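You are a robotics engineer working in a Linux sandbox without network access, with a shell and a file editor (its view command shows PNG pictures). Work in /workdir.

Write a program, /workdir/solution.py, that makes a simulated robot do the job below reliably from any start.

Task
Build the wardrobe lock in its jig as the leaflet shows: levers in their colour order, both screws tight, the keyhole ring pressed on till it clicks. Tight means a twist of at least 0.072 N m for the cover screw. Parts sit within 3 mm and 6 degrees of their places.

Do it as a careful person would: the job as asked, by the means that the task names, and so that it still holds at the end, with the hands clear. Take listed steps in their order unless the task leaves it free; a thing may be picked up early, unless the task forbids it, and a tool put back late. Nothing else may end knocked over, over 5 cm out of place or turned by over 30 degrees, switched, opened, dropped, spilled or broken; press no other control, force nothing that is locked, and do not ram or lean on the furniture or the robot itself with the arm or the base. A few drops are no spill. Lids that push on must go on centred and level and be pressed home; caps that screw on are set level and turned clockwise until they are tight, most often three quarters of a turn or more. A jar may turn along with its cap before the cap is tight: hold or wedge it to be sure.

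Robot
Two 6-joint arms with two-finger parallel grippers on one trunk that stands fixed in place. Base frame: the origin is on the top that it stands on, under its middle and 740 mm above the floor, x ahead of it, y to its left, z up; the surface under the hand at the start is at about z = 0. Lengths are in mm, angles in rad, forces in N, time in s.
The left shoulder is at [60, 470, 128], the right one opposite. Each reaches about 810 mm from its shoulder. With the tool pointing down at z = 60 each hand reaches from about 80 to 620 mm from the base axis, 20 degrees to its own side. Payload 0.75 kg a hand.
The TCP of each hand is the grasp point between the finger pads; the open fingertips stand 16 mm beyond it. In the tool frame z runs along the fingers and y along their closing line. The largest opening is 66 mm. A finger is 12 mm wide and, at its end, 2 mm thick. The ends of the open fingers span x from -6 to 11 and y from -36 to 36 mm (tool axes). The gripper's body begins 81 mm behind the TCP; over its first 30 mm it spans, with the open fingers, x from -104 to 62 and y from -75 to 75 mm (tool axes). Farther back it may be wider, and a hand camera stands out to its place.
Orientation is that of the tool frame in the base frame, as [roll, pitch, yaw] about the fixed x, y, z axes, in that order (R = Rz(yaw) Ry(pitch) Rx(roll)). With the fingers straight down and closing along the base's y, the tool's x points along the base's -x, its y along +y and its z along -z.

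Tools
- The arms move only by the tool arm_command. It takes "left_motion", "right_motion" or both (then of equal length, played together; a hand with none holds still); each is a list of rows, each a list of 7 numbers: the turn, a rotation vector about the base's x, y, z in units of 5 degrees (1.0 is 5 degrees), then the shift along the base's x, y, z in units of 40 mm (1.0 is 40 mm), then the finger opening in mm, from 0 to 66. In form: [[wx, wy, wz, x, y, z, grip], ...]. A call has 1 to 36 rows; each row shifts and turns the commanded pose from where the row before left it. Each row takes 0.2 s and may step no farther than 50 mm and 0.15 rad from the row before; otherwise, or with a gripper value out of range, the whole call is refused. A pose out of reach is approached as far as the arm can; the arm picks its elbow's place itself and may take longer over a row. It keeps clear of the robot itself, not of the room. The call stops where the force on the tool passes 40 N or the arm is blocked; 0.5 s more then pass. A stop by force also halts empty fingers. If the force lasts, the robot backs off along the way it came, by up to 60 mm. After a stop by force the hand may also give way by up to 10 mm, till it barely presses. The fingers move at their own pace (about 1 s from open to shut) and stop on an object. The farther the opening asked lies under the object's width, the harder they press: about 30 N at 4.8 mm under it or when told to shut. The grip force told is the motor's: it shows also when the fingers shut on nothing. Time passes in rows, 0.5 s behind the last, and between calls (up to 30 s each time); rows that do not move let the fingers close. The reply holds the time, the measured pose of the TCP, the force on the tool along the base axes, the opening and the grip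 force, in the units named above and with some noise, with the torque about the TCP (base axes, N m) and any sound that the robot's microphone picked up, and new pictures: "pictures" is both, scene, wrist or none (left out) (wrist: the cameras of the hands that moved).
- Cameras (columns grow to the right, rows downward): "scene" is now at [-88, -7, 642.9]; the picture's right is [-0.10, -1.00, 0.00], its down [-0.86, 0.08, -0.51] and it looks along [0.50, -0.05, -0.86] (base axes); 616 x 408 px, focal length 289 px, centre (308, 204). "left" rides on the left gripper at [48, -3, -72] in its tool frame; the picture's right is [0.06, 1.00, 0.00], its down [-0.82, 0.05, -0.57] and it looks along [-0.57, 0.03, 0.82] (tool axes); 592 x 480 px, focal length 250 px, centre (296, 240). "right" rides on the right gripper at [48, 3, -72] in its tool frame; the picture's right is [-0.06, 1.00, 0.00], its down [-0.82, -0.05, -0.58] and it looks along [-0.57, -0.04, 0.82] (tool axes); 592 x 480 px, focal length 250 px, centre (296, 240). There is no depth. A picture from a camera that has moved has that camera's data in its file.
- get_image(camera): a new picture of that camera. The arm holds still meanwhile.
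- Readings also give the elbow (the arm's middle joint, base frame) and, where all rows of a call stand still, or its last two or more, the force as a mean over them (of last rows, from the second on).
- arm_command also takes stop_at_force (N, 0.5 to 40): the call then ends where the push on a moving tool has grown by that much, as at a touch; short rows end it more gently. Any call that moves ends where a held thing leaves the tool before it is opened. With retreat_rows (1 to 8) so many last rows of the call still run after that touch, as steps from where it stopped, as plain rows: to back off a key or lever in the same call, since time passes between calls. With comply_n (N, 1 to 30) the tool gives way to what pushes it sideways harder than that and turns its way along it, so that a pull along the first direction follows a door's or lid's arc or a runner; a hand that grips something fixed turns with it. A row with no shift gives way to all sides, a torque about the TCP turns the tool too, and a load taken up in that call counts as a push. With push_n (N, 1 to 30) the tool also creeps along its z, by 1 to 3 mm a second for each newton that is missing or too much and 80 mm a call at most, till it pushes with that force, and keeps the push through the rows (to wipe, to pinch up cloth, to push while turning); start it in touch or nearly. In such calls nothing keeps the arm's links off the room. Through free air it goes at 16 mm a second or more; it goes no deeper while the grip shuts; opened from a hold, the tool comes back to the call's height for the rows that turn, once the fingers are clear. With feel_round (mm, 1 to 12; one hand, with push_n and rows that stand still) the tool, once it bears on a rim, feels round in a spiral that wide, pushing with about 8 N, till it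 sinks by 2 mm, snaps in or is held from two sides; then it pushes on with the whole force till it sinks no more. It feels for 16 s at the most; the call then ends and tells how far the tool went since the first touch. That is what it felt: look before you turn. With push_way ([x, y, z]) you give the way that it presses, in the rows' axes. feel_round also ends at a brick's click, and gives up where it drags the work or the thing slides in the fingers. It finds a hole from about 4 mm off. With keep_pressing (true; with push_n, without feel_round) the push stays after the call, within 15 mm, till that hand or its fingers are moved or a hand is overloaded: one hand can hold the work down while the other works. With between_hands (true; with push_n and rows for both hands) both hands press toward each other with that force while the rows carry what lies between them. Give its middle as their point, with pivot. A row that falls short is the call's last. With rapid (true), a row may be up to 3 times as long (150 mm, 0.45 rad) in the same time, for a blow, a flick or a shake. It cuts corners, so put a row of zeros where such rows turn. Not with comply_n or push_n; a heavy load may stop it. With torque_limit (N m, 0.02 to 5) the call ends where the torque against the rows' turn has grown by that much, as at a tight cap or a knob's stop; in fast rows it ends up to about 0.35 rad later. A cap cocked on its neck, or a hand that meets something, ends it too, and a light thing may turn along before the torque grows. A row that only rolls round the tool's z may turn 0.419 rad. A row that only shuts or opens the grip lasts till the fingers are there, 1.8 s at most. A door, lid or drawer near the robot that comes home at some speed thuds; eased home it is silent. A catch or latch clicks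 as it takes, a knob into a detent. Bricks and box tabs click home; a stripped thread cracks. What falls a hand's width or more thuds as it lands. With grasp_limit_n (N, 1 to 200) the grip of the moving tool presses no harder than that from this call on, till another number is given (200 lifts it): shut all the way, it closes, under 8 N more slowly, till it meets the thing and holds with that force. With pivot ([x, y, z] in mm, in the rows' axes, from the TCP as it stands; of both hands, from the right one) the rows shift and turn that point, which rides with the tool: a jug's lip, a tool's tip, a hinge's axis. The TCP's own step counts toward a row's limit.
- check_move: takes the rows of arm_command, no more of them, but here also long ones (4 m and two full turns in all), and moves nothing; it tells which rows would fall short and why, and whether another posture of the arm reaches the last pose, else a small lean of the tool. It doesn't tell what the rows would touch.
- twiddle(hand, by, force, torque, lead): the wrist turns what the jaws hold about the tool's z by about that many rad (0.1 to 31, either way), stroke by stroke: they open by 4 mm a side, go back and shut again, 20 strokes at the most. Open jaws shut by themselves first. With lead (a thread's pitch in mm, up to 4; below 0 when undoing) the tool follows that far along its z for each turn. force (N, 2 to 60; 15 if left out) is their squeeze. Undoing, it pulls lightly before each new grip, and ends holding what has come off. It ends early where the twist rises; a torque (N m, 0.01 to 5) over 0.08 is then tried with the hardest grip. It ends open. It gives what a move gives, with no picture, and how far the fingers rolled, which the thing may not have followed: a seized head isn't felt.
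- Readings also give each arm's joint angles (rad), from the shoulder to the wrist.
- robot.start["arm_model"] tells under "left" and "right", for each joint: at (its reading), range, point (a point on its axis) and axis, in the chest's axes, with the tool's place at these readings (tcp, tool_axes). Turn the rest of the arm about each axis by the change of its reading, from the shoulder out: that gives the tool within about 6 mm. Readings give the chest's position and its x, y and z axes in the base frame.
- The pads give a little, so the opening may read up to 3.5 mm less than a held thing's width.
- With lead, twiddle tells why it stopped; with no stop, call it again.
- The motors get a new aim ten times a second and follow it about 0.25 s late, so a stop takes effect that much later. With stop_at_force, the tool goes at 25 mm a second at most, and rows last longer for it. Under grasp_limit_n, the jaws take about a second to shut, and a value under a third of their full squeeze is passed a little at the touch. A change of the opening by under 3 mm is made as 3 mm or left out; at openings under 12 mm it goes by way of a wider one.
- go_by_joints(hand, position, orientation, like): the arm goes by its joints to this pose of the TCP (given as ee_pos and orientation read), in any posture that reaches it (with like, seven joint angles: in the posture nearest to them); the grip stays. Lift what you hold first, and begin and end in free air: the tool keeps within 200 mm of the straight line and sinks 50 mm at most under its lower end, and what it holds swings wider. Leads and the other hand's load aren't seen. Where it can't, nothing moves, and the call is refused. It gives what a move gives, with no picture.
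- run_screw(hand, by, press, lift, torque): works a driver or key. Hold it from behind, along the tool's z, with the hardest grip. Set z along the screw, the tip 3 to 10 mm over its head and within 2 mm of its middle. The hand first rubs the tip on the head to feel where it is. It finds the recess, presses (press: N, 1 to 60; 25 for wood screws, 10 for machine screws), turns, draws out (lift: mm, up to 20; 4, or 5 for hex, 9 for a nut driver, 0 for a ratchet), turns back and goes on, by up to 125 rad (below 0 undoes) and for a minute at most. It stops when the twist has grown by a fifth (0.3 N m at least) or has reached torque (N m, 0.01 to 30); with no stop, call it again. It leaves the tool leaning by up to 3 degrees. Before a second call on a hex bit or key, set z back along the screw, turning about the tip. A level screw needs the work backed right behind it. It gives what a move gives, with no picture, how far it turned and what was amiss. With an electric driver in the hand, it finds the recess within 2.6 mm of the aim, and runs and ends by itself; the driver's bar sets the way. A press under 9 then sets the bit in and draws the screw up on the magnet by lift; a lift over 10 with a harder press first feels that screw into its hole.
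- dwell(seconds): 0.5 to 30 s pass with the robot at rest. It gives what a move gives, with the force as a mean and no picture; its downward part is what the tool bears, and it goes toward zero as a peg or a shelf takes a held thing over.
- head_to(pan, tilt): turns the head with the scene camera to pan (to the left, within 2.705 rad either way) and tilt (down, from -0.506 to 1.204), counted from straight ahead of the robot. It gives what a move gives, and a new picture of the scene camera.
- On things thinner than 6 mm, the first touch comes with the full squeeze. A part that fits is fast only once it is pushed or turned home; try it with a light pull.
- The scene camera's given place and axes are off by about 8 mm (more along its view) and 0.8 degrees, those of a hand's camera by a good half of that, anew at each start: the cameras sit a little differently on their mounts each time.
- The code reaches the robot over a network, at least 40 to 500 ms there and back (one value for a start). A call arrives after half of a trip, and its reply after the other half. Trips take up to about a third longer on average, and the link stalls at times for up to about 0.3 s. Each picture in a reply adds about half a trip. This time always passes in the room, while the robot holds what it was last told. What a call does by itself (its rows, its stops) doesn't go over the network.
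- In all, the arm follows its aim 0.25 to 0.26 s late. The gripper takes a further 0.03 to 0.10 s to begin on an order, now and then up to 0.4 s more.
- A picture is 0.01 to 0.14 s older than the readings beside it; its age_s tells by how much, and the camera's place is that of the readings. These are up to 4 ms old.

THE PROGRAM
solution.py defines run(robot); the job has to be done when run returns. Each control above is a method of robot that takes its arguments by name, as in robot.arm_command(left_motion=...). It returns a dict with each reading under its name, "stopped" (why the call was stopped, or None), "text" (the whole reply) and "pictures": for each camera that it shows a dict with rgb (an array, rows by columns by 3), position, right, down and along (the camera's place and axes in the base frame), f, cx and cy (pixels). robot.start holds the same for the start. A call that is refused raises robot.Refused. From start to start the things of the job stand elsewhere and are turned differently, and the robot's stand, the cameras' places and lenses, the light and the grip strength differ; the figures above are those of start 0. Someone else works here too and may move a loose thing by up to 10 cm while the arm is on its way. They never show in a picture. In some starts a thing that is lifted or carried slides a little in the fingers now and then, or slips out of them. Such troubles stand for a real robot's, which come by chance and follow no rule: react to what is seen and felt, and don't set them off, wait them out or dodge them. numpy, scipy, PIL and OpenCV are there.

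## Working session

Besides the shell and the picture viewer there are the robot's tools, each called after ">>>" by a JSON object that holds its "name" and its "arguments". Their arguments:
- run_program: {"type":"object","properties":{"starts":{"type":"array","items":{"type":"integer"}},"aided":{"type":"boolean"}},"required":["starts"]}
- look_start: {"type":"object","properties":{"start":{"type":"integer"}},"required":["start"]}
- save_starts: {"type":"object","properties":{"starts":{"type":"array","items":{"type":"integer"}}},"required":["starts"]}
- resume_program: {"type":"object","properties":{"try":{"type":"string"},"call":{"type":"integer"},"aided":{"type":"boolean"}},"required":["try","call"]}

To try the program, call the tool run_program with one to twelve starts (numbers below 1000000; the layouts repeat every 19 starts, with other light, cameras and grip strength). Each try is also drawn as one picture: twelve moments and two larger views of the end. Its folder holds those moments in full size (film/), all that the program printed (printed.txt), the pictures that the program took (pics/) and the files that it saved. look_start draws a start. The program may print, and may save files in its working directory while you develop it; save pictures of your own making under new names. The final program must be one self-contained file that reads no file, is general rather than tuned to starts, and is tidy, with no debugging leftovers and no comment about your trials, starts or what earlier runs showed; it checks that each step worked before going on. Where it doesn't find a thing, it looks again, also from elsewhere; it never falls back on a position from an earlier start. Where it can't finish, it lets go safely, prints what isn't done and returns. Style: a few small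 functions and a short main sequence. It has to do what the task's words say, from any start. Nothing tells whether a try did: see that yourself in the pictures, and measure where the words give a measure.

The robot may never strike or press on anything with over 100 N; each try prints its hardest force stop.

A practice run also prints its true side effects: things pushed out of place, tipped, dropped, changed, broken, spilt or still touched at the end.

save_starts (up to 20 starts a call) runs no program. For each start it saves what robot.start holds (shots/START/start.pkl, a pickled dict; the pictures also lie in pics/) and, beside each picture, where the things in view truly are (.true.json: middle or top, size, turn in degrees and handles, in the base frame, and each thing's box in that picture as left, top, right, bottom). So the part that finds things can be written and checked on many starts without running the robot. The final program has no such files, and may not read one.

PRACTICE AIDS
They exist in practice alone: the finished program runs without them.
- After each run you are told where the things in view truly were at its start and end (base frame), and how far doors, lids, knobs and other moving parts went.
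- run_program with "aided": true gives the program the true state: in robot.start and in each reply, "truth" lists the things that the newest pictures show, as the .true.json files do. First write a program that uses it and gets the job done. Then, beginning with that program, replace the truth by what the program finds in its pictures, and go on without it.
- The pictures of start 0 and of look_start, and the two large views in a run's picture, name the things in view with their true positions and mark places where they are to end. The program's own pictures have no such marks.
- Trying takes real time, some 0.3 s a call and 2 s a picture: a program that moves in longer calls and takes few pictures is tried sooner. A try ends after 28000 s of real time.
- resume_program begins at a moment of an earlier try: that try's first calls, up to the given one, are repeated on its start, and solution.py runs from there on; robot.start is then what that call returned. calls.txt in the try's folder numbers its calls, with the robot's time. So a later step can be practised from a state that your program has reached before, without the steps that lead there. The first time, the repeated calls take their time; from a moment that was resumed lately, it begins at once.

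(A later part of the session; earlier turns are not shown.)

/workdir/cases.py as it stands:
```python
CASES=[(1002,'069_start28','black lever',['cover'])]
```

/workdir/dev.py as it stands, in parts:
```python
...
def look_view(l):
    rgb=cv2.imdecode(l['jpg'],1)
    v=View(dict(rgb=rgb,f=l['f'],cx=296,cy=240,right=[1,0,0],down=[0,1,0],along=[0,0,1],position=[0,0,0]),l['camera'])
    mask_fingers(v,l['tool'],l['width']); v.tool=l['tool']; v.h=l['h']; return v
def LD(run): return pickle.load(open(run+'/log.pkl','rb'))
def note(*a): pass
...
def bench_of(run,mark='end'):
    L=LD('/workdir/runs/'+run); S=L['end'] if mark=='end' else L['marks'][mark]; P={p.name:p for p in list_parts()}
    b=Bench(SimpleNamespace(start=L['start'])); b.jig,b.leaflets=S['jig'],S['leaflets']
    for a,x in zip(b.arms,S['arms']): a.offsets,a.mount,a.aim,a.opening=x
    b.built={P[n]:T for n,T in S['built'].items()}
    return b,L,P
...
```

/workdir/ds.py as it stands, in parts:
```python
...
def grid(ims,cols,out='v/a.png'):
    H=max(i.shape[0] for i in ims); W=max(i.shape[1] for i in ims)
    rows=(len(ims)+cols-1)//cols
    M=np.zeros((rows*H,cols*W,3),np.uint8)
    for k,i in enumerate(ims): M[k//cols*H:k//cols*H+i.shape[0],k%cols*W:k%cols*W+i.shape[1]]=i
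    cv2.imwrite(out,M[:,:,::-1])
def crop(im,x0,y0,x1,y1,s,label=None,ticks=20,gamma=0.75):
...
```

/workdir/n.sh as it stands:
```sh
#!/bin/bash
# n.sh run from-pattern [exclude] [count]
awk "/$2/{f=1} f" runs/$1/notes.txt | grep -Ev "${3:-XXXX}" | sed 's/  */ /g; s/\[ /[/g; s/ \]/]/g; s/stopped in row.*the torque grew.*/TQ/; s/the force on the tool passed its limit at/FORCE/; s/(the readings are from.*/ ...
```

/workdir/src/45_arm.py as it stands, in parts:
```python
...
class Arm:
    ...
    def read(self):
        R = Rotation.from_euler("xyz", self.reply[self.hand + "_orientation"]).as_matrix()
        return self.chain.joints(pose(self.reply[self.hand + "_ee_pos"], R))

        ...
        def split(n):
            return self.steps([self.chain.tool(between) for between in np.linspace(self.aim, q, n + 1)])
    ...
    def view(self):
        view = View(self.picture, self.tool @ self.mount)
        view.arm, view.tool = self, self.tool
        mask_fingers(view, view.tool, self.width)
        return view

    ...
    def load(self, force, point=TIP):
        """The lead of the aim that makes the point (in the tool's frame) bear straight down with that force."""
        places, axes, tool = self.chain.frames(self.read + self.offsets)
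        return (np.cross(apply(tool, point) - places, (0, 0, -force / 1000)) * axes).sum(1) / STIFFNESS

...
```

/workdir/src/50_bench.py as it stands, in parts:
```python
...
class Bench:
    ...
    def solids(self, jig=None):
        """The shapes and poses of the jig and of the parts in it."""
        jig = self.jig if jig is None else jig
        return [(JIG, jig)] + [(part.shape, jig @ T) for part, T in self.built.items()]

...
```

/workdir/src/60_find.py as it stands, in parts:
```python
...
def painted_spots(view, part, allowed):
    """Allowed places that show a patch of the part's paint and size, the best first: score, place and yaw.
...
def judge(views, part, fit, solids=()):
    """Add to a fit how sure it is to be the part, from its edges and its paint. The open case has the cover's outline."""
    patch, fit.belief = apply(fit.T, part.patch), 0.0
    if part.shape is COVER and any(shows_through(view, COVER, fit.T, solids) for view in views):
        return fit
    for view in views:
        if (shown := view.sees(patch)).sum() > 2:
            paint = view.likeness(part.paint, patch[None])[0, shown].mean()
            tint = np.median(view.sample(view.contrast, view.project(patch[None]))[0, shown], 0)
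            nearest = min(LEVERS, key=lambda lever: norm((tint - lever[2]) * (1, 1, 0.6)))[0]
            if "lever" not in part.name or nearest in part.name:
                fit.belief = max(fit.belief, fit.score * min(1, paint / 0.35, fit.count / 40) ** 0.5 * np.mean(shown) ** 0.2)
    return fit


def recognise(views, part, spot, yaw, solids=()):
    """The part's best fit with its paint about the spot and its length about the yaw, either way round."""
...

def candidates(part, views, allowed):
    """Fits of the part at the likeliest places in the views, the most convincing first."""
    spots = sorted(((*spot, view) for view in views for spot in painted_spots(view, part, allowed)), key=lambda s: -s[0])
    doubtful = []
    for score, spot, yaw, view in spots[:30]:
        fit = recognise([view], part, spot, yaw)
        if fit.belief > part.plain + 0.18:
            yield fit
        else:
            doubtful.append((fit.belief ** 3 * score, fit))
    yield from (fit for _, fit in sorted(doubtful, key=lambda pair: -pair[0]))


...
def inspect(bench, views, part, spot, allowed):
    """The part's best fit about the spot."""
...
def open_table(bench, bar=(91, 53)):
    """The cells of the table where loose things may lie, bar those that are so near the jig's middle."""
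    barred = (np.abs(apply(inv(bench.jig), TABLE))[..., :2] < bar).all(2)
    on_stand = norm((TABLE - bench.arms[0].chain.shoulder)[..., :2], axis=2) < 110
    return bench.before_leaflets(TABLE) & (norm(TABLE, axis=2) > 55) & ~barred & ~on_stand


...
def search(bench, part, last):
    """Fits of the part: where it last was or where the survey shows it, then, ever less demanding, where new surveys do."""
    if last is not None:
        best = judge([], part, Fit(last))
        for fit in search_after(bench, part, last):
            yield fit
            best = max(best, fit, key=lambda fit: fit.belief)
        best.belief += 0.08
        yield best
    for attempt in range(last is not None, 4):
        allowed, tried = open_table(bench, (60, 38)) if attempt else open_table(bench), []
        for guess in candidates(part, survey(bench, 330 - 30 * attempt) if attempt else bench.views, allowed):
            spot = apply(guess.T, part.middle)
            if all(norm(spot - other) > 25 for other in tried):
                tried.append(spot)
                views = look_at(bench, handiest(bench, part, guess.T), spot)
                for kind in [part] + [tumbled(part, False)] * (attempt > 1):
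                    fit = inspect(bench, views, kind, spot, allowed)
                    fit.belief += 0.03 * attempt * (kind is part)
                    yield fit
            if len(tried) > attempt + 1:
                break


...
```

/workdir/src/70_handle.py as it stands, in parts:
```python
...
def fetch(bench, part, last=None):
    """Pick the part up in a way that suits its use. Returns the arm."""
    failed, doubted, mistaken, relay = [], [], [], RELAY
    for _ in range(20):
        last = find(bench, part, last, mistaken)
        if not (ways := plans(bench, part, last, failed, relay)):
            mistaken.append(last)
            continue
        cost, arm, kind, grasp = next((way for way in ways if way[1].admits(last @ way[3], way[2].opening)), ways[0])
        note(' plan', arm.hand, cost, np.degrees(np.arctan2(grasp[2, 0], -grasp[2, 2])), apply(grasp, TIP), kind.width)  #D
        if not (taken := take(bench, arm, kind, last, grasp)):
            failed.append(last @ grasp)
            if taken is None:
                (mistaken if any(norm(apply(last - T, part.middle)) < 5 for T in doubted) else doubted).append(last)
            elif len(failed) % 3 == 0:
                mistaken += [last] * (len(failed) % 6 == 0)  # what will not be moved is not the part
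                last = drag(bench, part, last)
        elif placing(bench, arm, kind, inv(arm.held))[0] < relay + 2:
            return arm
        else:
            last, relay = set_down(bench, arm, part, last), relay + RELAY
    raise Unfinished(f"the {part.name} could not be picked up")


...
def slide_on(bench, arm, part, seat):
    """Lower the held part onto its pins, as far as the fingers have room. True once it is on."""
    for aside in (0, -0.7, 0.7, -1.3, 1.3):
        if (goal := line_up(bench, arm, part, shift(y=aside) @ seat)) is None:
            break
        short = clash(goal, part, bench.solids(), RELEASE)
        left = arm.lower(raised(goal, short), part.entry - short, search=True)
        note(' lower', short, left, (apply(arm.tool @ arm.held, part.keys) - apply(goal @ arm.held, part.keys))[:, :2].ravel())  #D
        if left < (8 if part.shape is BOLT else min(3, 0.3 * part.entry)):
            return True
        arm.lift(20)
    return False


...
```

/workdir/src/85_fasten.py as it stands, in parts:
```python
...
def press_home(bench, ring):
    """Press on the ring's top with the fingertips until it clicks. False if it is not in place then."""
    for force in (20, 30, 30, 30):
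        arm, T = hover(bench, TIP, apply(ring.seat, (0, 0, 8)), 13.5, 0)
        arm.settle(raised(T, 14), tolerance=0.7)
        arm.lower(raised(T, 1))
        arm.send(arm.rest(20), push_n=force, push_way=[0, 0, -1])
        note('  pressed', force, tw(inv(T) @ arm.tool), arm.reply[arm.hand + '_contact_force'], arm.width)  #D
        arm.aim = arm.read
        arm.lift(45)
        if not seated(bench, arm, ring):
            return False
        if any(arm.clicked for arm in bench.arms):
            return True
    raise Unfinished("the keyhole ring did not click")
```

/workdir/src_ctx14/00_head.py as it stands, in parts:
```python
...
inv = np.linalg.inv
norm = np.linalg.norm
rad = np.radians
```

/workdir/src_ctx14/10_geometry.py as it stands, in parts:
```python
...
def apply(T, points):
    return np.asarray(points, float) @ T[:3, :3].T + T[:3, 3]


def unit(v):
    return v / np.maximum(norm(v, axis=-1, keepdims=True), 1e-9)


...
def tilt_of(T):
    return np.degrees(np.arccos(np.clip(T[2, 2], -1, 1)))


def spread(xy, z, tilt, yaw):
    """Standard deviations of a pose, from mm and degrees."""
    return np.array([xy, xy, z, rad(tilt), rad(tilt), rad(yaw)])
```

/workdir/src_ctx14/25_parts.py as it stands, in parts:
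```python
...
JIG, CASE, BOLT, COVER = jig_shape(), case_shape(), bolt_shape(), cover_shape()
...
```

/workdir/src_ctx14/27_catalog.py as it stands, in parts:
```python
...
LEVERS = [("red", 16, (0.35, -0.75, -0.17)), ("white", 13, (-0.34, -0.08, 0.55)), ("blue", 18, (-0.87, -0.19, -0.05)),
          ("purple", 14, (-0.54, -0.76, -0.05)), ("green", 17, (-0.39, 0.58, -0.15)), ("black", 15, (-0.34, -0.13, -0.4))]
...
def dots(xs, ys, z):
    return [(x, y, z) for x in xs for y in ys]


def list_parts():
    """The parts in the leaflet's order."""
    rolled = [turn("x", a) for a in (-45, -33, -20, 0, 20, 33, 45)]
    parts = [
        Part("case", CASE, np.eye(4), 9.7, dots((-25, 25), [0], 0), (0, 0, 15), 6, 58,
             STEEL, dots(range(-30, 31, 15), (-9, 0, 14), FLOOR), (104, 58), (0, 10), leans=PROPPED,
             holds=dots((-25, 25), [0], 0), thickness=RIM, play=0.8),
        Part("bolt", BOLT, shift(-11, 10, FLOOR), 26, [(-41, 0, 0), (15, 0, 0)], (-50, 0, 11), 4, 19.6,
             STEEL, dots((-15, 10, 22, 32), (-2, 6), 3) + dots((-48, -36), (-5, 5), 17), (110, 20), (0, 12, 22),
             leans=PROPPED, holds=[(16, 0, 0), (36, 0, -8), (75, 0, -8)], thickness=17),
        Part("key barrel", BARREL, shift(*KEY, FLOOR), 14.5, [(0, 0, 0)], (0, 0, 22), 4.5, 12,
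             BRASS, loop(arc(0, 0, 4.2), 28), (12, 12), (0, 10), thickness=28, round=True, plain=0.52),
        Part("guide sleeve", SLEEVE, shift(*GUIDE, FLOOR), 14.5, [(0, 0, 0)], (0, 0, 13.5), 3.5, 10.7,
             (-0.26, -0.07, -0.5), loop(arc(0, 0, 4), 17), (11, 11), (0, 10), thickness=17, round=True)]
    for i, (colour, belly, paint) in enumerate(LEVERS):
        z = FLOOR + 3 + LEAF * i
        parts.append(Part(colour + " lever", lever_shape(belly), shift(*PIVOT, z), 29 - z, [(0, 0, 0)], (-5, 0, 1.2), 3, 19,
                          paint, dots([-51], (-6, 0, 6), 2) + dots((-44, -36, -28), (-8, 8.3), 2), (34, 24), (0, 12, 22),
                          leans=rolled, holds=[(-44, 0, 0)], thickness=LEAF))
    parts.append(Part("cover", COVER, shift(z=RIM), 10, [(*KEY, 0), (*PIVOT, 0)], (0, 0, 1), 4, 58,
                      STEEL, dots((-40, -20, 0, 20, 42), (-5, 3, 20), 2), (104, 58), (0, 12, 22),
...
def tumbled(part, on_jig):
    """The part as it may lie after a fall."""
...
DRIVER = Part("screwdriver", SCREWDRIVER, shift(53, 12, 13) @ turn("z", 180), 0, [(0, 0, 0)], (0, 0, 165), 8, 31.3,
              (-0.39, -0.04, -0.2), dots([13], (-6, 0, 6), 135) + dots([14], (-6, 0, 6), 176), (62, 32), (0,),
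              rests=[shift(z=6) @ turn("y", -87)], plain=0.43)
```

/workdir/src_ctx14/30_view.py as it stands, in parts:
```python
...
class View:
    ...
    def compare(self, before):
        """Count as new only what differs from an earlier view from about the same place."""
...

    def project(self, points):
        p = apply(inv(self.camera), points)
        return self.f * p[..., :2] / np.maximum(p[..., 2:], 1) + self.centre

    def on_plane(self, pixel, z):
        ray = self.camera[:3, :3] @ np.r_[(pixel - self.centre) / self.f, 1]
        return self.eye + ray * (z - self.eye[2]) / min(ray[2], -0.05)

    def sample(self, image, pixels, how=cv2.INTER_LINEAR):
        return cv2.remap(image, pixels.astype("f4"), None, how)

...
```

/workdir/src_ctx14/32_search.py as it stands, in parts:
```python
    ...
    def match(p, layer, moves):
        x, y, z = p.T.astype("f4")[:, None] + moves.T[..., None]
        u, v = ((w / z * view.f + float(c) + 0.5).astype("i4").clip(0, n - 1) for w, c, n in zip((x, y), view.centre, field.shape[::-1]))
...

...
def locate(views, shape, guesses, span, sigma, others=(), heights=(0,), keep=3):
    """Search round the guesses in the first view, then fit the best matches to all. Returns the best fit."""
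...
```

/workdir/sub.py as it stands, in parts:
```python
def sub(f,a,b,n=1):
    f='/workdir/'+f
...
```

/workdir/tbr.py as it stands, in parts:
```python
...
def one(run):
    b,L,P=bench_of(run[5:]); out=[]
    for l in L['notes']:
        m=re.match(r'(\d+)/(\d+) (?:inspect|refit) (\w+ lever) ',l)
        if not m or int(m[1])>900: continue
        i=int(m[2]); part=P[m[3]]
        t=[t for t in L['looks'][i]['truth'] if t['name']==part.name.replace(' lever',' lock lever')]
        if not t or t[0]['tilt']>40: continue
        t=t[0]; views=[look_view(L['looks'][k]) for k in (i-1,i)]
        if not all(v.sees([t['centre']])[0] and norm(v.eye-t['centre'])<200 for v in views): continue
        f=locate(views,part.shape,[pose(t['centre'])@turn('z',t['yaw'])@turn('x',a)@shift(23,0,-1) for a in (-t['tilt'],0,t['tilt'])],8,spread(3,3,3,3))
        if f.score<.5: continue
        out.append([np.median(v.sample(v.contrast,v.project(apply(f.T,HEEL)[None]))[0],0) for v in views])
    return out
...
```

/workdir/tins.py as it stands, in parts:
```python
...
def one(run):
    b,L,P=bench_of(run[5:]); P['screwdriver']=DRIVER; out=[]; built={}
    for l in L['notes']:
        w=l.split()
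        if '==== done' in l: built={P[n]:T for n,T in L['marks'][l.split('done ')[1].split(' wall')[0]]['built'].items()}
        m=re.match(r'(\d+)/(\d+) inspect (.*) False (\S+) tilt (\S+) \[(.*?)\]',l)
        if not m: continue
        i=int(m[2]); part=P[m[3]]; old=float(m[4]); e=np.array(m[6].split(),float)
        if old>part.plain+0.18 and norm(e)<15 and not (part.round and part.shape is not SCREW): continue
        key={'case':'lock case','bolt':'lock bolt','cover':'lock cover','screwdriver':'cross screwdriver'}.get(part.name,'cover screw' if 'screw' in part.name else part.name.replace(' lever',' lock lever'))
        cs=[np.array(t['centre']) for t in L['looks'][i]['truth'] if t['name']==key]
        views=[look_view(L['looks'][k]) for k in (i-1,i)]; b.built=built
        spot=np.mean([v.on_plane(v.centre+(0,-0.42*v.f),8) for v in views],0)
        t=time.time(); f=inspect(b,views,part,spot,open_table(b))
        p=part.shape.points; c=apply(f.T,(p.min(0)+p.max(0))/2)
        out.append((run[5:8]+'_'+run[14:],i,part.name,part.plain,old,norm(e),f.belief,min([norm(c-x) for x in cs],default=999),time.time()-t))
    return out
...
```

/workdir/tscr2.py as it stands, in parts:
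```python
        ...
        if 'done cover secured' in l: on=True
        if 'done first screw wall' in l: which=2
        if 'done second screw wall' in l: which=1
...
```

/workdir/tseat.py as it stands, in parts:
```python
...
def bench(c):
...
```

```bash
cd /workdir && cat > tspot.py <<'E'
from dev import *
from multiprocessing import Pool
cv2.setNumThreads(1)
def one(run):
    b,L,P=bench_of(run[5:],'survey'); P['screwdriver']=DRIVER; out={}
    idx=L['marks']['survey']['views']; views=[look_view(L['looks'][i]) for i in idx]; al=open_table(b)
    for n in ('case','bolt','key barrel','guide sleeve','white lever','black lever','cover','first screw','keyhole ring','screwdriver'):
        part=P[n]
        key={'case':'lock case','bolt':'lock bolt','cover':'lock cover','screwdriver':'cross screwdriver'}.get(n,'cover screw' if 'screw' in n else n.replace(' lever',' lock lever'))
        ts={tuple(t['centre']):t for i in idx for t in L['looks'][i]['truth'] if t['name']==key}
        out[run[5:8]+'_'+run[14:],n]=(list(ts.values()),[painted_spots(v,part,al)[:120] for v in views])
    return out
runs={r[14:]:r for r in sorted(sum((glob.glob('runs/'+a+'*') for a in sys.argv[1:]),[]))}
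R={}
with Pool(2) as p:
    for o in p.map(one,list(runs.values())): R.update(o)
pickle.dump(R,open('spots.pkl','wb')); print(len(R))
E
time python tspot.py 069 072 074 075; cat > trank.py <<'E'
from dev import *
R=pickle.load(open('spots.pkl','rb')); P={p.name:p for p in list_parts()+[DRIVER]}
def good(part,t,s):
    c=np.array(t['centre'][:2]); a=rad(t['yaw']); d=np.array([np.cos(a),np.sin(a)])
    if 'lever' in part.name: c=c-16*d
    if part is DRIVER: c=c-55*d
    return norm(s[1][:2]-c)<10+0.17*part.size[0] and (part.size[0]<50 or abs((s[2]-t['yaw']+90)%180-90)<23)
def old(part,V): return sorted((s for v in V for s in v),key=lambda s:-s[0])
def mk(decay,rel):
    def f(part,V):
        S=old(part,V)[:400]; out=[]
        for i,s in enumerate(S):
            n=sum(norm(s[1]-o[1])<rel*part.size[0]+15 for o in S[:i])
            out.append((s[0]*decay**n,*s[1:]))
        return sorted(out,key=lambda s:-s[0])
    return f
def perview(decay): return lambda part,V: old(part,[[(s[0]*decay**i,*s[1:]) for i,s in enumerate(v)] for v in V])
for name,f in (('old',old),('pv.9',perview(.9)),('pv.8',perview(.8)),('nb.8',mk(.8,.4)),('nb.9',mk(.9,.4))):
    ranks={}
    for (run,n),(ts,V) in R.items():
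        S=f(P[n],V)
        for t in ts: ranks.setdefault(n,[]).append(next((i for i,s in enumerate(S) if good(P[n],t,s)),999))
    print(name,' | '.join('%s %s'%(n[:6],sorted(r)[-4:]) for n,r in ranks.items()))
E
python trank.py
```

```text
270
old case [14, 16, 21, 53] | bolt [0, 1, 1, 6] | key ba [11, 11, 11, 16] | guide  [8, 9, 9, 14] | white  [5, 8, 8, 10] | black  [0, 1, 2, 7] | cover [1, 1, 2, 2] | first  [15, 18, 22, 40] | keyhol [14, 15, 17, 17] | screwd [12, 26, 82, 999]
pv.9 case [11, 11, 33, 86] | bolt [0, 1, 1, 4] | key ba [12, 14, 15, 15] | guide  [8, 9, 16, 22] | white  [4, 5, 7, 8] | black  [0, 1, 2, 4] | cover [1, 1, 2, 2] | first  [14, 17, 18, 59] | keyhol [15, 15, 17, 21] | screwd [7, 24, 51, 999]
pv.8 case [8, 11, 32, 92] | bolt [0, 1, 1, 4] | key ba [9, 15, 15, 17] | guide  [11, 11, 17, 28] | white  [4, 4, 6, 8] | black  [0, 1, 2, 4] | cover [1, 1, 2, 2] | first  [16, 18, 23, 64] | keyhol [16, 16, 18, 21] | screwd [6, 25, 45, 999]
nb.8 case [6, 16, 38, 43] | bolt [0, 1, 1, 4] | key ba [7, 7, 7, 12] | guide  [6, 7, 8, 8] | white  [4, 5, 7, 7] | black  [0, 1, 1, 5] | cover [1, 1, 1, 2] | first  [10, 11, 18, 40] | keyhol [10, 12, 12, 14] | screwd [6, 14, 71, 999]
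nb.9 case [7, 13, 29, 43] | bolt [0, 1, 1, 4] | key ba [8, 8, 8, 14] | guide  [6, 7, 8, 9] | white  [4, 6, 7, 8] | black  [0, 1, 1, 5] | cover [1, 1, 1, 2] | first  [12, 14, 15, 40] | keyhol [13, 13, 14, 16] | screwd [8, 17, 74, 999]
real	5m33.778s
user	9m47.751s
sys	0m6.359s
```

```bash
cd /workdir && python - <<'E'
from sub import sub
sub('src/60_find.py','''def candidates(part, views, allowed):
    """Fits of the part at the likeliest places in the views, the most convincing first."""''','''def candidates(part, views, allowed, count):
    """Fits of the part at so many of the likeliest places in the views, the most convincing first."""''')
sub('src/60_find.py','in spots[:30]:','in spots[:count]:')
sub('src/60_find.py','if attempt else bench.views, allowed):','if attempt else bench.views, allowed, 45 + 50 * attempt):')
sub('src/60_find.py','''            tint = np.median(view.sample(view.contrast, view.project(patch[None]))[0, shown], 0)
            nearest = min(LEVERS, key=lambda lever: norm((tint - lever[2]) * (1, 1, 0.6)))[0]
''','''            nearest = min(LEVERS, key=lambda lever: norm((view.paint_at(patch[shown]) - lever[2]) * (1, 1, 0.6)))[0]
''')
sub('src/60_find.py','''np.mean(shown) ** 0.2)
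''','''np.mean(shown) ** 0.2)
    if "lever" in part.name and len(views) > 1:  # its other half is bare brass, though one view may glare
        fit.belief *= np.clip(0.75 + max(view.paint_at(apply(fit.T, LEVER_HEEL))[:2].sum() for view in views), 0, 1)
''')
sub('src/30_view.py','''    def project(self, points):
''','''    def paint_at(self, points):
        return np.median(self.sample(self.contrast, self.project([points]))[0], 0)

    def project(self, points):
''')
sub('src/27_catalog.py','''def list_parts():''','''LEVER_HEEL = dots((-16, -11, -6), (-5, 0, 5), 2)


def list_parts():''')
sub('src/70_handle.py','mistaken += [last] * (len(failed) % 6 == 0)','mistaken += [last] * (part.round and len(failed) % 6 == 0)')
sub('src/70_handle.py','''        note(' lower', short, left, (apply(arm.tool @ arm.held, part.keys) - apply(goal @ arm.held, part.keys))[:, :2].ravel())  #D
        if left < (8 if part.shape is BOLT else min(3, 0.3 * part.entry)):''','''        astray = norm(apply((arm.tool - goal) @ arm.held, part.keys)[:, :2], axis=1).max()
        note(' lower', short, left, [astray])  #D
        if astray < 3 and left < (8 if part.shape is BOLT else min(3, 0.3 * part.entry)):''')
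E
cat > t.py <<'E'
from dev import *
run='075_start55'; b,L,P=bench_of(run,'green lever'); part=P['black lever']
LV=lambda i: look_view(L['looks'][i])
for idx,place in (((158,156,157),(270,-118,18.)),((165,166,167),(232,-166,18.))):
    views=[LV(i) for i in idx]; views[0].compare(LV(131))
    f=inspect(b,views,tumbled(part,True),np.array(place),open_table(b,(0,0))); print(f.belief,f.score,tilt_of(f.T),apply(f.T,(-23,0,0)))
views=[LV(132),LV(133)]; f=inspect(b,views,part,np.array([50,-350,10]),open_table(b)); print(f.belief,f.score)
views=[LV(156),LV(157)]; f=judge(views,part,locate(views,part.shape,[b.jig@part.seat],10,spread(4,4,5,5),b.solids(),(0,-5))); print(f.belief,f.score,tilt_of(f.T),apply(f.T,(-23,0,0)))
f=judge(views,part,locate(views,part.shape,[b.jig@part.seat],10,spread(4,4,5,5),b.solids(),(5,0,-5))); print(f.belief,f.score,tilt_of(f.T),apply(f.T,(-23,0,0)))
exec(open('trank.py').read().split('def mk')[0])
for (run,n),(ts,V) in R.items():
    if n=='screwdriver':
        S=old(DRIVER,V)
        for t in ts:
            r=next((i for i,s in enumerate(S) if good(DRIVER,t,s)),999)
            if r>10: print(run,r,t['centre'],t['yaw'],[(round(float(s[0]),2),s[1][:2].tolist(),int(s[2])) for s in S[:3]])
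E
python t.py
```

```text
0.6451636664777196 0.6451636664777196 11.340899074740975 [ 264.23 -134.27   34.67]
0.21559598835148472 0.7789205166329136 83.07969822908032 [ 220.24 -152.32   22.28]
0.5245093626385724 0.8888491533636671
0.6570029370624293 0.6570029370624293 11.142571267605236 [ 264.23 -134.24   34.56]
0.5056863279129136 0.5056863279129136 6.985207875853839 [ 264.48 -134.11   35.31]
069_29 999 [468.0, -328.0, 15.0] -6.0 [(0.39, [48.0, -28.0], 90), (0.35, [160.0, 92.0], 120), (0.34, [8.0, -372.0], 50)]
074_20 12 [195.0, -336.0, 15.0] 6.0 [(0.39, [168.0, -240.0], 90), (0.38, [98.0, -232.0], 90), (0.36, [80.0, 362.0], 0)]
072_23 26 [336.0, -294.0, 15.0] 3.0 [(0.38, [58.0, -148.0], 90), (0.36, [164.0, -434.0], 90), (0.34, [168.0, -492.0], 60)]
075_47 82 [436.0, -352.0, 15.0] -2.0 [(0.31, [82.0, -362.0], 170), (0.31, [96.0, -366.0], 160), (0.3, [164.0, -432.0], 100)]
```

```bash
cd /workdir && grep -n -A4 "^SCREWDRIVER" src/25_parts.py | cut -c1-200; cat > t.py <<'E'
from dev import *
import re
ims=[]
runs={r[14:]:r for r in sorted(sum((glob.glob('runs/'+a+'*') for a in ('069','072','074','075')),[]))}
for run in runs.values():
    L=LD(run)
    for l in L['notes']:
        m=re.match(r'(\d+)/(\d+) inspect screwdriver False (\S+)',l)
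        if m and float(m[3])>.45:
            v=look_view(L['looks'][int(m[2])-1]); t=[t for t in L['looks'][int(m[2])-1]['truth'] if 'driver' in t['name']][0]
            b,_,_=bench_of(run[5:]); f=inspect(b,[v],DRIVER,v.on_plane(v.centre+(0,-0.42*v.f),20),open_table(b))
            if len(ims)%2==0: print(run[5:],*[v.paint_at(apply(f.T,dots([11],(-6,0,6),z))) for z in (112,120,186,192)])
            ims.append(crop(v.rgb,186,25,406,245,.9,None,0)); break
grid(ims,7)
E
python t.py
```

```text
67:SCREWDRIVER = Loft([(0, 0.7, 0), (5, 2.75, 0), (14, 2.75, 0), (99.9, 2.75, 0)]
68-                   + [(z, r, 0.08) for z, r in ((100.4, 7.4), (103.4, 11.55), (108.4, 12.4), (115, 11.6), (124.7, 11.75),
69-                                                (142, 14.3), (165, 15.1), (186.5, 15.3), (196, 14), (201.5, 9.1), (204, 1))],
70-                   seams=[2, 8, 11])
069_start21 [-0.02 -0.04  0.25] [-0.04 -0.04  0.27] [-0.48 -0.06 -0.14] [ 0.65 -0.   -1.03]
069_start34 [ 0.24 -0.02  0.27] [0.22 0.01 0.16] [-0.48 -0.09 -0.12] [ 0.07 -0.12  0.05]
074_start20 [ 0.04 -0.05  0.23] [0.15 0.02 0.21] [-0.46 -0.07 -0.16] [ 0.24 -0.06 -0.06]
072_start23 [ 0.15 -0.03  0.39] [0.17 0.02 0.37] [-0.35 -0.09 -0.04] [ 0.18 -0.12 -0.29]
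072_start27 [-0.03 -0.05  0.26] [-0.05 -0.06  0.31] [-0.48 -0.06 -0.09] [ 0.58 -0.07 -0.65]
072_start33 [-0.03 -0.07  0.28] [0.18 0.01 0.19] [-0.36 -0.09 -0.28] [ 0.36 -0.07 -0.14]
074_start26 [-0.09 -0.06  0.25] [ 0.03 -0.02  0.25] [-0.46 -0.08 -0.08] [ 0.38 -0.05 -0.43]
074_start31 [ 0.02 -0.08  0.44] [ 0.14 -0.06  0.33] [-0.5  -0.07 -0.3 ] [ 0.19 -0.09  0.11]
074_start37 [ 0.12 -0.05  0.24] [ 0.08 -0.05  0.21] [-0.54 -0.07 -0.13] [ 0.53 -0.03 -0.56]
075_start44 [ 0.1  -0.02  0.26] [0.16 0.01 0.19] [-0.53 -0.08 -0.25] [ 0.05 -0.08  0.13]
075_start51 [ 0.17 -0.    0.15] [0.13 0.02 0.2 ] [-0.36 -0.05 -0.12] [ 0.21 -0.14 -0.17]
075_start53 [ 0.22 -0.02  0.2 ] [ 0.14 -0.01  0.14] [-0.5  -0.07 -0.16] [ 0.07 -0.16 -0.39]
```

View /workdir/v/a.png

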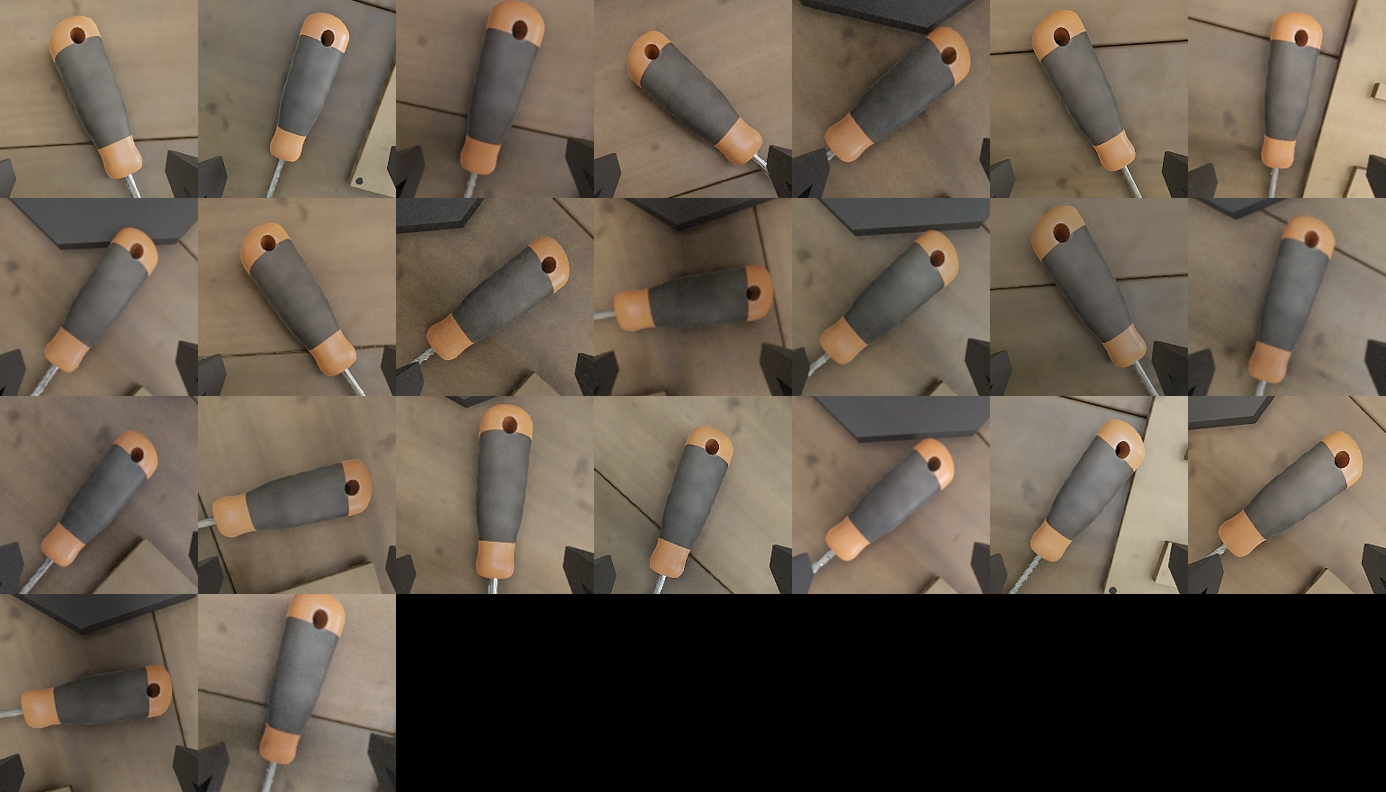

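```bash
cd /workdir && python odd.py 075 2>&1 | grep -v "start47\|start55" | cut -c1-420 | head -40; ./n.sh 075_start48 "done second screw secured" "settle|down .|rolled| tip |restated" 60 | cut -c1-150
```

```text
## 075_start40
  183/46 red lever 252s inspect×5 refit×2 plan×3 lower×2 again×2 seated×5 seat(0.52 6.60 4.27) seat(0.00 10.78 0.65) 234:SLIP seat(0.00 10.51 0.23) seat(0.38 4.66 1.65)
  364/84 green lever 393s refit×8 plan×9 blocked×4 dragged×2
  633/138 first screw 98s touch×1
  691/147 second screw 150s inspect×2 refit×1 plan×2 touch×1
  806/159 second screw secured 120s 847:SLIP
  854/161 cover secured 194s stroke×2 0.17/0.33 0.14/0.25
## 075_start44
  460/103 first screw 101s touch×1
  533/112 second screw 278s inspect×2 refit×2 plan×3 relay×1 touch×2 miss×5 seated×5
  652/132 first screw secured 113s 693:SLIP
  754/135 cover secured 401s inspect×2 refit×6 plan×6 relay×1 dragged×1 stroke×2 seated×2 809:FORCE seat(0.90 1.73 1.31) seat(0.90 1.49 1.21) 0.07/0.42 0.16/0.22
  62/22 END -179s inspect×23
## 075_start48
  440/103 first screw 90s touch×1
  507/112 second screw 1600s inspect×56 refit×18 plan×19 blocked×11 dragged×4 again×19 touch×1 808:FORCE 854:FORCE
  1150/314 first screw secured 111s 1183:FORCE 1190:SLIP
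  1197/315 second screw secured 116s 1237:FORCE
  1248/317 cover secured 158s stroke×2 0.17/0.27 0.20/0.30
  1331/330 keyhole ring 107s inspect×3 refit×1 plan×2 again×1
## 075_start51
  433/102 first screw 104s touch×1
  496/111 second screw 569s inspect×2 refit×5 plan×6 blocked×1 relay×1 touch×4 miss×8 seated×11 504:reach 509:reach
  870/152 cover secured 172s stroke×2 0.20/0.27 0.11/0.25
## 075_start52
  458/103 first screw 205s inspect×3 refit×2 plan×3 blocked×1 relay×1 again×1 touch×1 485:SLIP
  573/121 second screw 216s inspect×3 touch×2 seated×3
  686/141 first screw secured 114s 728:SLIP
  735/142 second screw secured 106s 776:SLIP
  784/144 cover secured 195s stroke×2 0.14/0.27 0.20/0.31
## 075_start53
  284/67 purple lever 168s refit×4 plan×5 blocked×3 dragged×1
  497/116 first screw 96s touch×1
  566/125 second screw 335s inspect×4 refit×2 plan×3 again×1 touch×2 miss×8 seated×8 595:SLIP
  785/155 second screw 532s inspect×8 refit×4 plan×4 blocked×2 dragged×1 again×4 touch×1 seated×5
  1005/189 second screw secured 109s 1047:SLIP
  1055/191 cover secured 171s stroke×2 0.20/0.30 0.12/0.27
  124/35 key barrel 159s inspect×3
  226/62 red lever 108s refit×1 plan×2 relay×1
  309/78 blue lever 210s inspect×3 refit×3 plan×4 dragged×1 again×2 358:SLIP
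1243/315 ==== done second screw secured wall 3282 cpu 316 sim 2879
1248/317 inspect screwdriver False 0.69 tilt 86.46 [-5.8 -3.5 -4.9] 
1249/317 plan right 0.61 79.00 [-7.7 1.6 163.5] 31.30
1251/318 hover 0.63 352 [0.7 -0.5 0.5]
1256/318 grip 0.02 33.40 [0.6 -1.3 -0.4]
1261/318 swung [1.4 1.1 13.5 -0.9 1.9 -0.2] 31.70
1265/319 driver 0.66 231 [2.7 2. 167.6] [1.6 -0. 2.7]
1268/320 driver 0.68 234 [4.3 2. 169.1] [1. 0. 4.1]
1271/321 driver 0.70 235 [3.7 2. 169.] [1. 0. 4.1]
1289/322 stroke 1 [([284, -21, 32], 143, 0), ([285, 61, 32], -145, 0)]
1294/323 driver 0.70 232 [2.7 1.9 168.6] [1.2 -0.2 3.6]
1299/324 driver 0.69 232 [3.1 1.9 168.7] [1.1 -0.2 3.7]
1312/325 stroke 0 [([284, -21, 32], 143, 0), ([286, 61, 32], -168, 0)]
1316/325 swung [-2.4 -0.2 -1.5 0. -0.6 0.1] 31.70
1324/327 refit screwdriver 0.71 tilt 86.52 [-5.3 -2.7 -4.6] [([449, -322, 15], -27, 22)]
1326/328 seated 0.92 off 1.04 askew 0.40 False [([303, 20, 34], -90, 0)]
1326/328 ==== done cover secured wall 3619 cpu 328 sim 3037
1326/328 ==== done tight wall 3619 cpu 328 sim 3037
1331/330 inspect keyhole ring False 0.67 tilt 0.07 [-1.1 -1.6 -0.2] 
1332/330 plan left 0.01 -0.00 [0. -0. 1.5] 22
1334/331 hover 0.10 145 [2.9 -10.6 0.]
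1338/333 refit keyhole ring 0.01 tilt 0.72 [81.2 -71.6 -6.4] [([103, 72, 4], -114, 0)]
1338/333 inspect keyhole ring False 0.04 tilt 0.04 [54. -122.7 -0.4] 
1342/334 again 298 4501
1342/334 change 0.18 [100. 64. 14.5]
1347/336 inspect keyhole ring True 0.66 tilt 0.70 [-0.2 -0.7 -0.] [([103, 72, 4], -114, 0)]
1348/336 plan left 0.19 -0.00 [-0. 0. 1.5] 22
1350/337 hover 0.71 145 [0.2 -0. 0.3]
1355/337 grip 0.04 19.20 [-1.2 1.5 -0.]
1358/338 held 0.60 96 [0.1 0.2 0.1 0. 0.3 -0.] [([286, 21, 60], -172, 1)]
1358/338 miss [0.1 0.9 20.9]
1361/339 held 0.61 96 [-0. -0. 0. -0.1 0.1 0.1] [([287, 20, 56], -173, 0)]
1361/339 miss [0.5 -0.1 15.7]
1365/339 lower 0 0.20 [0.4 -0.1]
1370/340 seated 0.81 off 0.48 askew 0.32 False [([286, 20, 40], -172, 0)]
1370/340 ==== done keyhole ring wall 3697 cpu 339 sim 3144
1376/341 )) heard: snap
1376/341 pressed 20 [-0.7 0.1 -0.3 0.2 -0.9 0.2] [-1. 0.1 25.] 13.40
1379/342 seated 0.78 off 0.34 askew 0.44 False [([286, 20, 39], -173, 0)]
1379/342 ==== done keyhole ring secured wall 3745 cpu 339 sim 3166
```

```bash
cd /workdir && python - <<'E'
from dev import *
for r in ('075_start48','075_start44'):
    L=LD('runs/'+r); last=None
    for i,l in enumerate(L['looks']):
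        t=[(t['centre'],t['yaw'],t['tilt']) for t in l['truth'] if 'driver' in t['name']]
        if t and t!=last and t[0][0][2]<30: print(r,i,l['call'],t); last=t
E
./n.sh 075_start48 "done first screw wall" "settle|down .|change|again|scraped|part way" 400 | grep -v "False 0.[0-4]\|True 0.[0-4]\|refit second screw 0.[0-4]" | sed 's/second screw//; s/(\[28., -2., 3.\], -*[0-9]*, [0-9]*),* *//' | head -75 | cut -c1-120
```

```text
075_start48 6 19 [([468.0, -328.0, 15.0], -6.0, 0)]
075_start48 166 667 [([469.0, -330.0, 15.0], -19.0, 0)]
075_start48 169 680 [([468.0, -331.0, 15.0], -21.0, 0)]
075_start48 172 692 [([469.0, -331.0, 15.0], -21.0, 0)]
075_start48 188 735 [([466.0, -337.0, 15.0], -21.0, 22)]
075_start48 196 763 [([462.0, -341.0, 15.0], -23.0, 22)]
075_start48 204 796 [([449.0, -329.0, 15.0], -33.0, 22)]
075_start48 207 811 [([450.0, -329.0, 15.0], -31.0, 22)]
075_start48 215 833 [([452.0, -325.0, 15.0], -32.0, 0)]
075_start48 218 857 [([451.0, -324.0, 15.0], -31.0, 0)]
075_start48 226 879 [([452.0, -324.0, 15.0], -31.0, 0)]
075_start48 232 910 [([453.0, -320.0, 15.0], -27.0, 0)]
075_start48 326 1322 [([449.0, -322.0, 15.0], -27.0, 22)]
075_start44 1 8 [([233.0, -387.0, 15.0], -8.0, 0)]
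075_start44 140 785 [([233.0, -387.0, 15.0], -10.0, 0)]
075_start44 146 830 [([234.0, -387.0, 15.0], -11.0, 0)]
075_start44 149 855 [([255.0, -363.0, 15.0], -12.0, 0)]
075_start44 161 949 [([253.0, -359.0, 15.0], -13.0, 0)]
489/108 ==== done first screw wall 1108 cpu 99 sim 1025
498/109 square -0.22 57.40 [0.8 -0.2 0.7 0.1 0. -0.1]
503/110 seated 0.87 off 0.67 askew 0.12 False [([303, 20, 34], -90, 0)]
503/110 ==== done cover secured wall 1144 cpu 100 sim 1052
548/129 plan left 56.60 -60.00 [3.3 -0.9 10.2] 8.60
550/130 hover 0.58 41 [-0.3 -0.3 -0.]
553/130 blocked [8.1 12.1 -13.5]
558/132 refit  0.56 tilt 9.78 [-79.9 -32.2 9.4] [([368, 106, 4], -79, 75)]
566/135 inspect  True 0.69 tilt 9.73 [-0.2 -4.3 -0.4] [([368, 106, 4], -79, 75)]
566/135 inspect  True 0.69 tilt 9.73 [-0.2 -4.3 -0.4] [([368, 106, 4], -79, 75)]
634/161 plan right 1.53 45.00 [-0. -1.8 9.7] 8.60
636/162 hover 0.45 66 [-0.5 -1.9 -0.1]
641/162 blocked [-2.2 1.3 -5.3]
646/164 refit  0.51 tilt 85.95 [257.6 -316.9 -33.3] [([368, 106, 4], -79, 75)]
647/164 plan right 4.26 -60.00 [-0. -2.2 10.2] 8.60
649/165 hover 0.59 64 [-1. 0.8 0.]
654/165 blocked [2.5 1.7 -5.2]
664/165 dragged 0.25 [-10. -17.3 0.] [-6.6 -6.7 -4.9]
669/167 refit  0.54 tilt 172.34 [257.8 -342.9 -34.3] [([368, 106, 4], -79, 75)]
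670/167 plan right 18.24 -168.00 [0.3 0.5 13.9] 8.60
672/168 hover 0.54 49 [0.4 -2.6 0.1]
677/168 blocked [0.8 1. -3.4]
682/170 refit  0.51 tilt 174.56 [255.6 -346.9 -30.9] [([368, 106, 4], -79, 75)]
683/170 plan right 14.81 -156.00 [1. -0.3 13.8] 8.60
685/171 hover 0.63 39 [-0.2 5.6 0.]
689/171 blocked [2.1 -0.3 -7.]
694/173 refit  0.57 tilt 174.51 [256. -345.7 -30.7] [([368, 106, 4], -79, 75)]
695/173 plan right 14.38 150.00 [1.1 0.6 13.7] 8.60
697/174 hover 0.41 76 [-7.6 0.7 -0.]
701/176 refit  0.50 tilt 173.63 [254.7 -340.8 -32.7] [([368, 106, 4], -79, 75)]
723/186 inspect  True 0.52 tilt 76.73 [185.4 -317.1 -17.2] [([368, 106, 4], -79, 75)]
724/186 plan right 0.70 40.00 [-0. -1.6 9.6] 8.60
726/187 hover 0.41 64 [3.4 -2.8 0.]
731/187 grip -0.19 0.00 [-0.7 -1. 0.3]
748/194 inspect  True 0.53 tilt 83.87 [182.3 -321.8 -25.4] [([368, 106, 4], -79, 75)]
749/194 plan right 2.78 -55.00 [-0. -2. 10.1] 8.60
751/195 hover 0.47 63 [0.5 -0.1 -0.]
759/195 grip 4.25 0.00 [7.8 -2.6 -4.9]
776/202 inspect  True 0.55 tilt 89.82 [173.6 -328.1 -27.4] [([368, 106, 4], -79, 75)]
777/202 plan right 4.25 -60.00 [-0. -2.2 10.2] 8.60
779/203 hover 0.59 64 [0. -0.1 0.]
782/203 blocked [0.9 1.2 -16.1]
793/203 dragged 0.17 [-17.3 10. 0.] [-13.2 0.3 -7.]
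798/205 inspect  False 0.51 tilt 75.02 [162. -317.4 -35.3] 
799/205 plan right 2.63 45.00 [-0. -1.8 9.7] 8.60
801/206 hover 0.49 66 [-4.9 0.1 -0.]
808/206 !! arm_command stopped in row 2 (right hand): FORCE 43 N 
808/206 blocked [-11.4 -1.1 -23.2]
824/213 inspect  True 0.53 tilt 91.49 [160.4 -317.1 -30.] [([368, 106, 4], -79, 75)]
825/213 plan right 6.49 50.00 [-0. -1.9 9.9] 8.60
828/214 hover 0.45 73 [-1.4 4.2 0.]
830/214 blocked [-6.2 -1. -18.4]
835/216 refit  0.53 tilt 89.27 [168. -311.6 -27.2] [([368, 106, 4], -79, 75)]
836/216 plan right 4.41 -60.00 [-0. -2.2 10.2] 8.60
838/217 hover 0.56 65 [-1. -0.1 0.1]
843/217 blocked [6.7 -1.1 -4.3]
854/217 dragged 5.75 [20. 0. 0.] [3.7 0.5 2.9]
870/224 inspect  True 0.55 tilt 48.20 [161.9 -312.1 -26.] [([368, 106, 4], -79, 75)]
871/224 plan right 0.59 40.00 [0. -1.6 9.6] 8.60
873/225 hover 0.50 63 [4.1 5.2 0.1]
876/225 blocked [0.6 0.7 -10.7]
881/227 refit  0.52 tilt 86.57 [167.5 -310.5 -14.1] [([368, 106, 4], -79, 75)]
882/227 plan right 2.16 45.00 [0. -1.8 9.7] 8.60
884/228 hover 0.33 69 [1.7 -0.9 0.2]
888/230 refit  0.55 tilt 88.26 [167.8 -310.1 -13.6] [([368, 106, 4], -79, 75)]
889/230 plan right 3.38 45.00 [-0.4 -1.7 9.7] 8.60
891/231 hover 0.41 70 [-0.1 -1.9 0.2]
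896/231 grip 0.43 0.00 [-0.7 -1.9 0.2]
907/231 dragged -0.45 [20. 0. 0.] [15.6 -1.7 -7.8]
924/238 inspect  True 0.55 tilt 48.89 [162.8 -308.9 -24.9] [([368, 106, 4], -79, 75)]
925/238 plan right 1.02 -45.00 [-0. -1.8 9.7] 8.60
927/239 hover 0.43 76 [1. 1. 0.]
930/239 blocked [0. -1. -10.3]
946/246 inspect  True 0.60 tilt 86.16 [168.6 -306.8 -25.3] [([368, 106, 4], -79, 75)]
947/246 plan right 4.44 45.00 [0.4 -1.7 9.7] 8.60
```

```bash
cd /workdir && sed -n '/^def edge_terms/,$p' src/30_view.py; sed -n '/def specks/,/^$/p' src/30_view.py; cat > tsf.py <<'E'
from dev import *
import re
from multiprocessing import Pool
cv2.setNumThreads(1)
def one(job):
    run,items=job
    b,L,P=bench_of(run[5:]); out=[]; part=P['first screw']
    for i,mark in items:
        b.built={P[n]:T for n,T in L['marks'][mark]['built'].items()}
        views=[look_view(L['looks'][k]) for k in (i-1,i)]
        rays=[(v.eye,unit(v.on_plane(v.centre+(0,-0.42*v.f),0)-v.eye)) for v in views]
        pts=[e+150*d for e,d in rays]
        if norm(pts[0]-pts[1])>30: continue
        spot=np.mean([v.on_plane(v.centre+(0,-0.42*v.f),max(5,np.mean(pts,0)[2]+8)) for v in views],0)
        cs=[np.array(t['centre']) for k in (i-1,i) for t in L['looks'][k]['truth'] if t['name']=='cover screw']
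        d=min(cs,key=lambda c:norm(c-spot),default=np.ones(3)*999)
        onjig=(np.abs(apply(inv(b.jig),spot))[:2]<(105,70)).all()
        if norm((d-spot)[:2])<22: spot=d+(2,-2,0)
        for kind,f in (('n',inspect(b,views,part,spot,open_table(b,(60,38)))),('t',recognise(views,tumbled(part,onjig),spot,0,b.solids()))):
            c=apply(f.T,(0,0,7)); out.append((run[5:],i,mark,kind,f.belief,f.score,f.count,f.T,min([norm(c-x) for x in cs],default=999)))
    return out
jobs=[]
for run in sorted(sum((glob.glob('runs/'+a+'*') for a in sys.argv[1:]),[])):
    items={}; mark=None
    for l in open(run+'/notes.txt'):
        if '==== done' in l: mark=l.split('done ')[1].split(' wall')[0]
        m=re.match(r'(\d+)/(\d+) (refit \w+ screw |inspect \w+ screw )',l)
        if m and mark: items[int(m[2])]=mark
    if items: jobs.append((run,list(items.items())))
print(sum(len(j[1]) for j in jobs))
with Pool(2) as p: R=sum(p.map(one,jobs,1),[])
pickle.dump(R,open('sf.pkl','wb')); print(len(R))
E
time python tsf.py 072 074 075
```

```text
def edge_terms(view, points, tangents, T, reach):
    """Pixel offsets to the edges found, their strengths, and their slopes to a twist of T."""
    seen = inv(view.camera) @ T
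    p = apply(seen, points)
    pixels = view.f * p[:, :2] / p[:, 2:] + view.centre
    t = tangents @ seen[:3, :3].T
    normals = unit(t[:, :2] - p[:, :2] / p[:, 2:] * t[:, 2:])[:, ::-1] * (1, -1)
    offset, strength = view.find_edges(pixels, normals, reach)
    slope = np.c_[normals, -(normals * p[:, :2]).sum(1) / p[:, 2]] * view.f / p[:, 2:] @ seen[:3, :3]
    return offset, strength, np.c_[slope, np.cross(points, slope)]


class Fit:
    """A fitted pose T, with the share of its edges that were found (score), their number and
    the information matrix about a twist of T."""

    def __init__(self, T, score=0.0, count=0, information=np.zeros((6, 6))):
        self.T, self.score, self.count, self.information = T, score, count, information
        self.merit = score * count / (count + 10)


def fit_edges(views, shape, T, sigma, others=(), reaches=(4, 3, 2, 1.5, 1, 1, 0.7, 0.7), about=None):
    """Fit the shape's pose from the guess T, which is good to sigma in the frame about."""
    frame = np.eye(4) if about is None else inv(T) @ about
    R, lever = frame[:3, :3], np.cross(np.eye(3), frame[:3, 3])
    to_frame = np.block([[R.T, -R.T @ lever], [np.zeros((3, 3)), R.T]]) / np.array(sigma)[:, None]
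    prior, guess = to_frame.T @ to_frame, T
    for i, reach in enumerate(reaches):
        if i % 3 == 0:
            shown = [(view, *visible_edges(view, shape, T, others)) for view in views]
        terms = [edge_terms(*seen, T, reach) for seen in shown if len(seen[1])]
        if not terms:
            return Fit(guess)
        offset, strength, slope = (np.concatenate(part) for part in zip(*terms))
        step, away = np.zeros(6), to_twist(inv(guess) @ T)
        for _ in range(3):
            weight = strength / (1 + ((offset - slope @ step) / (0.6 * reach)) ** 2) ** 2 / max(1, reach) ** 2
            information = slope.T * weight @ slope
            step = np.linalg.solve(information + prior, slope.T @ (weight * offset) - prior @ away)
        T = T @ from_twist(step)
    score = np.mean(strength * np.exp(-0.5 * ((offset - slope @ step) / 0.7) ** 2))
    return Fit(T, score, len(offset), information)
    def specks(self):
        """How much each pixel looks like a small grey thing: colder than wood, with edges that run every way."""
        def blur(image, by):
            return cv2.GaussianBlur(image.astype("f4"), (0, 0), by)
        slope = np.dstack(np.gradient(self.tint[..., 2]))
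        dx, dy = np.moveaxis(slope / (norm(slope, axis=2, keepdims=True) + 0.06), 2, 0)
        xx, yy, xy = blur(dx * dx, 3.5), blur(dy * dy, 3.5), blur(dx * dy, 3.5)
        grey = (blur(self.contrast[..., 0], 1.5) / -0.2).clip(0, 1)
        return blur(grey, 2) * (xx + yy - np.hypot(xx - yy, 2 * xy)) * cv2.erode(self.free, np.ones((9, 9)))

208
400
real	3m28.532s
user	5m57.929s
sys	0m12.713s
```

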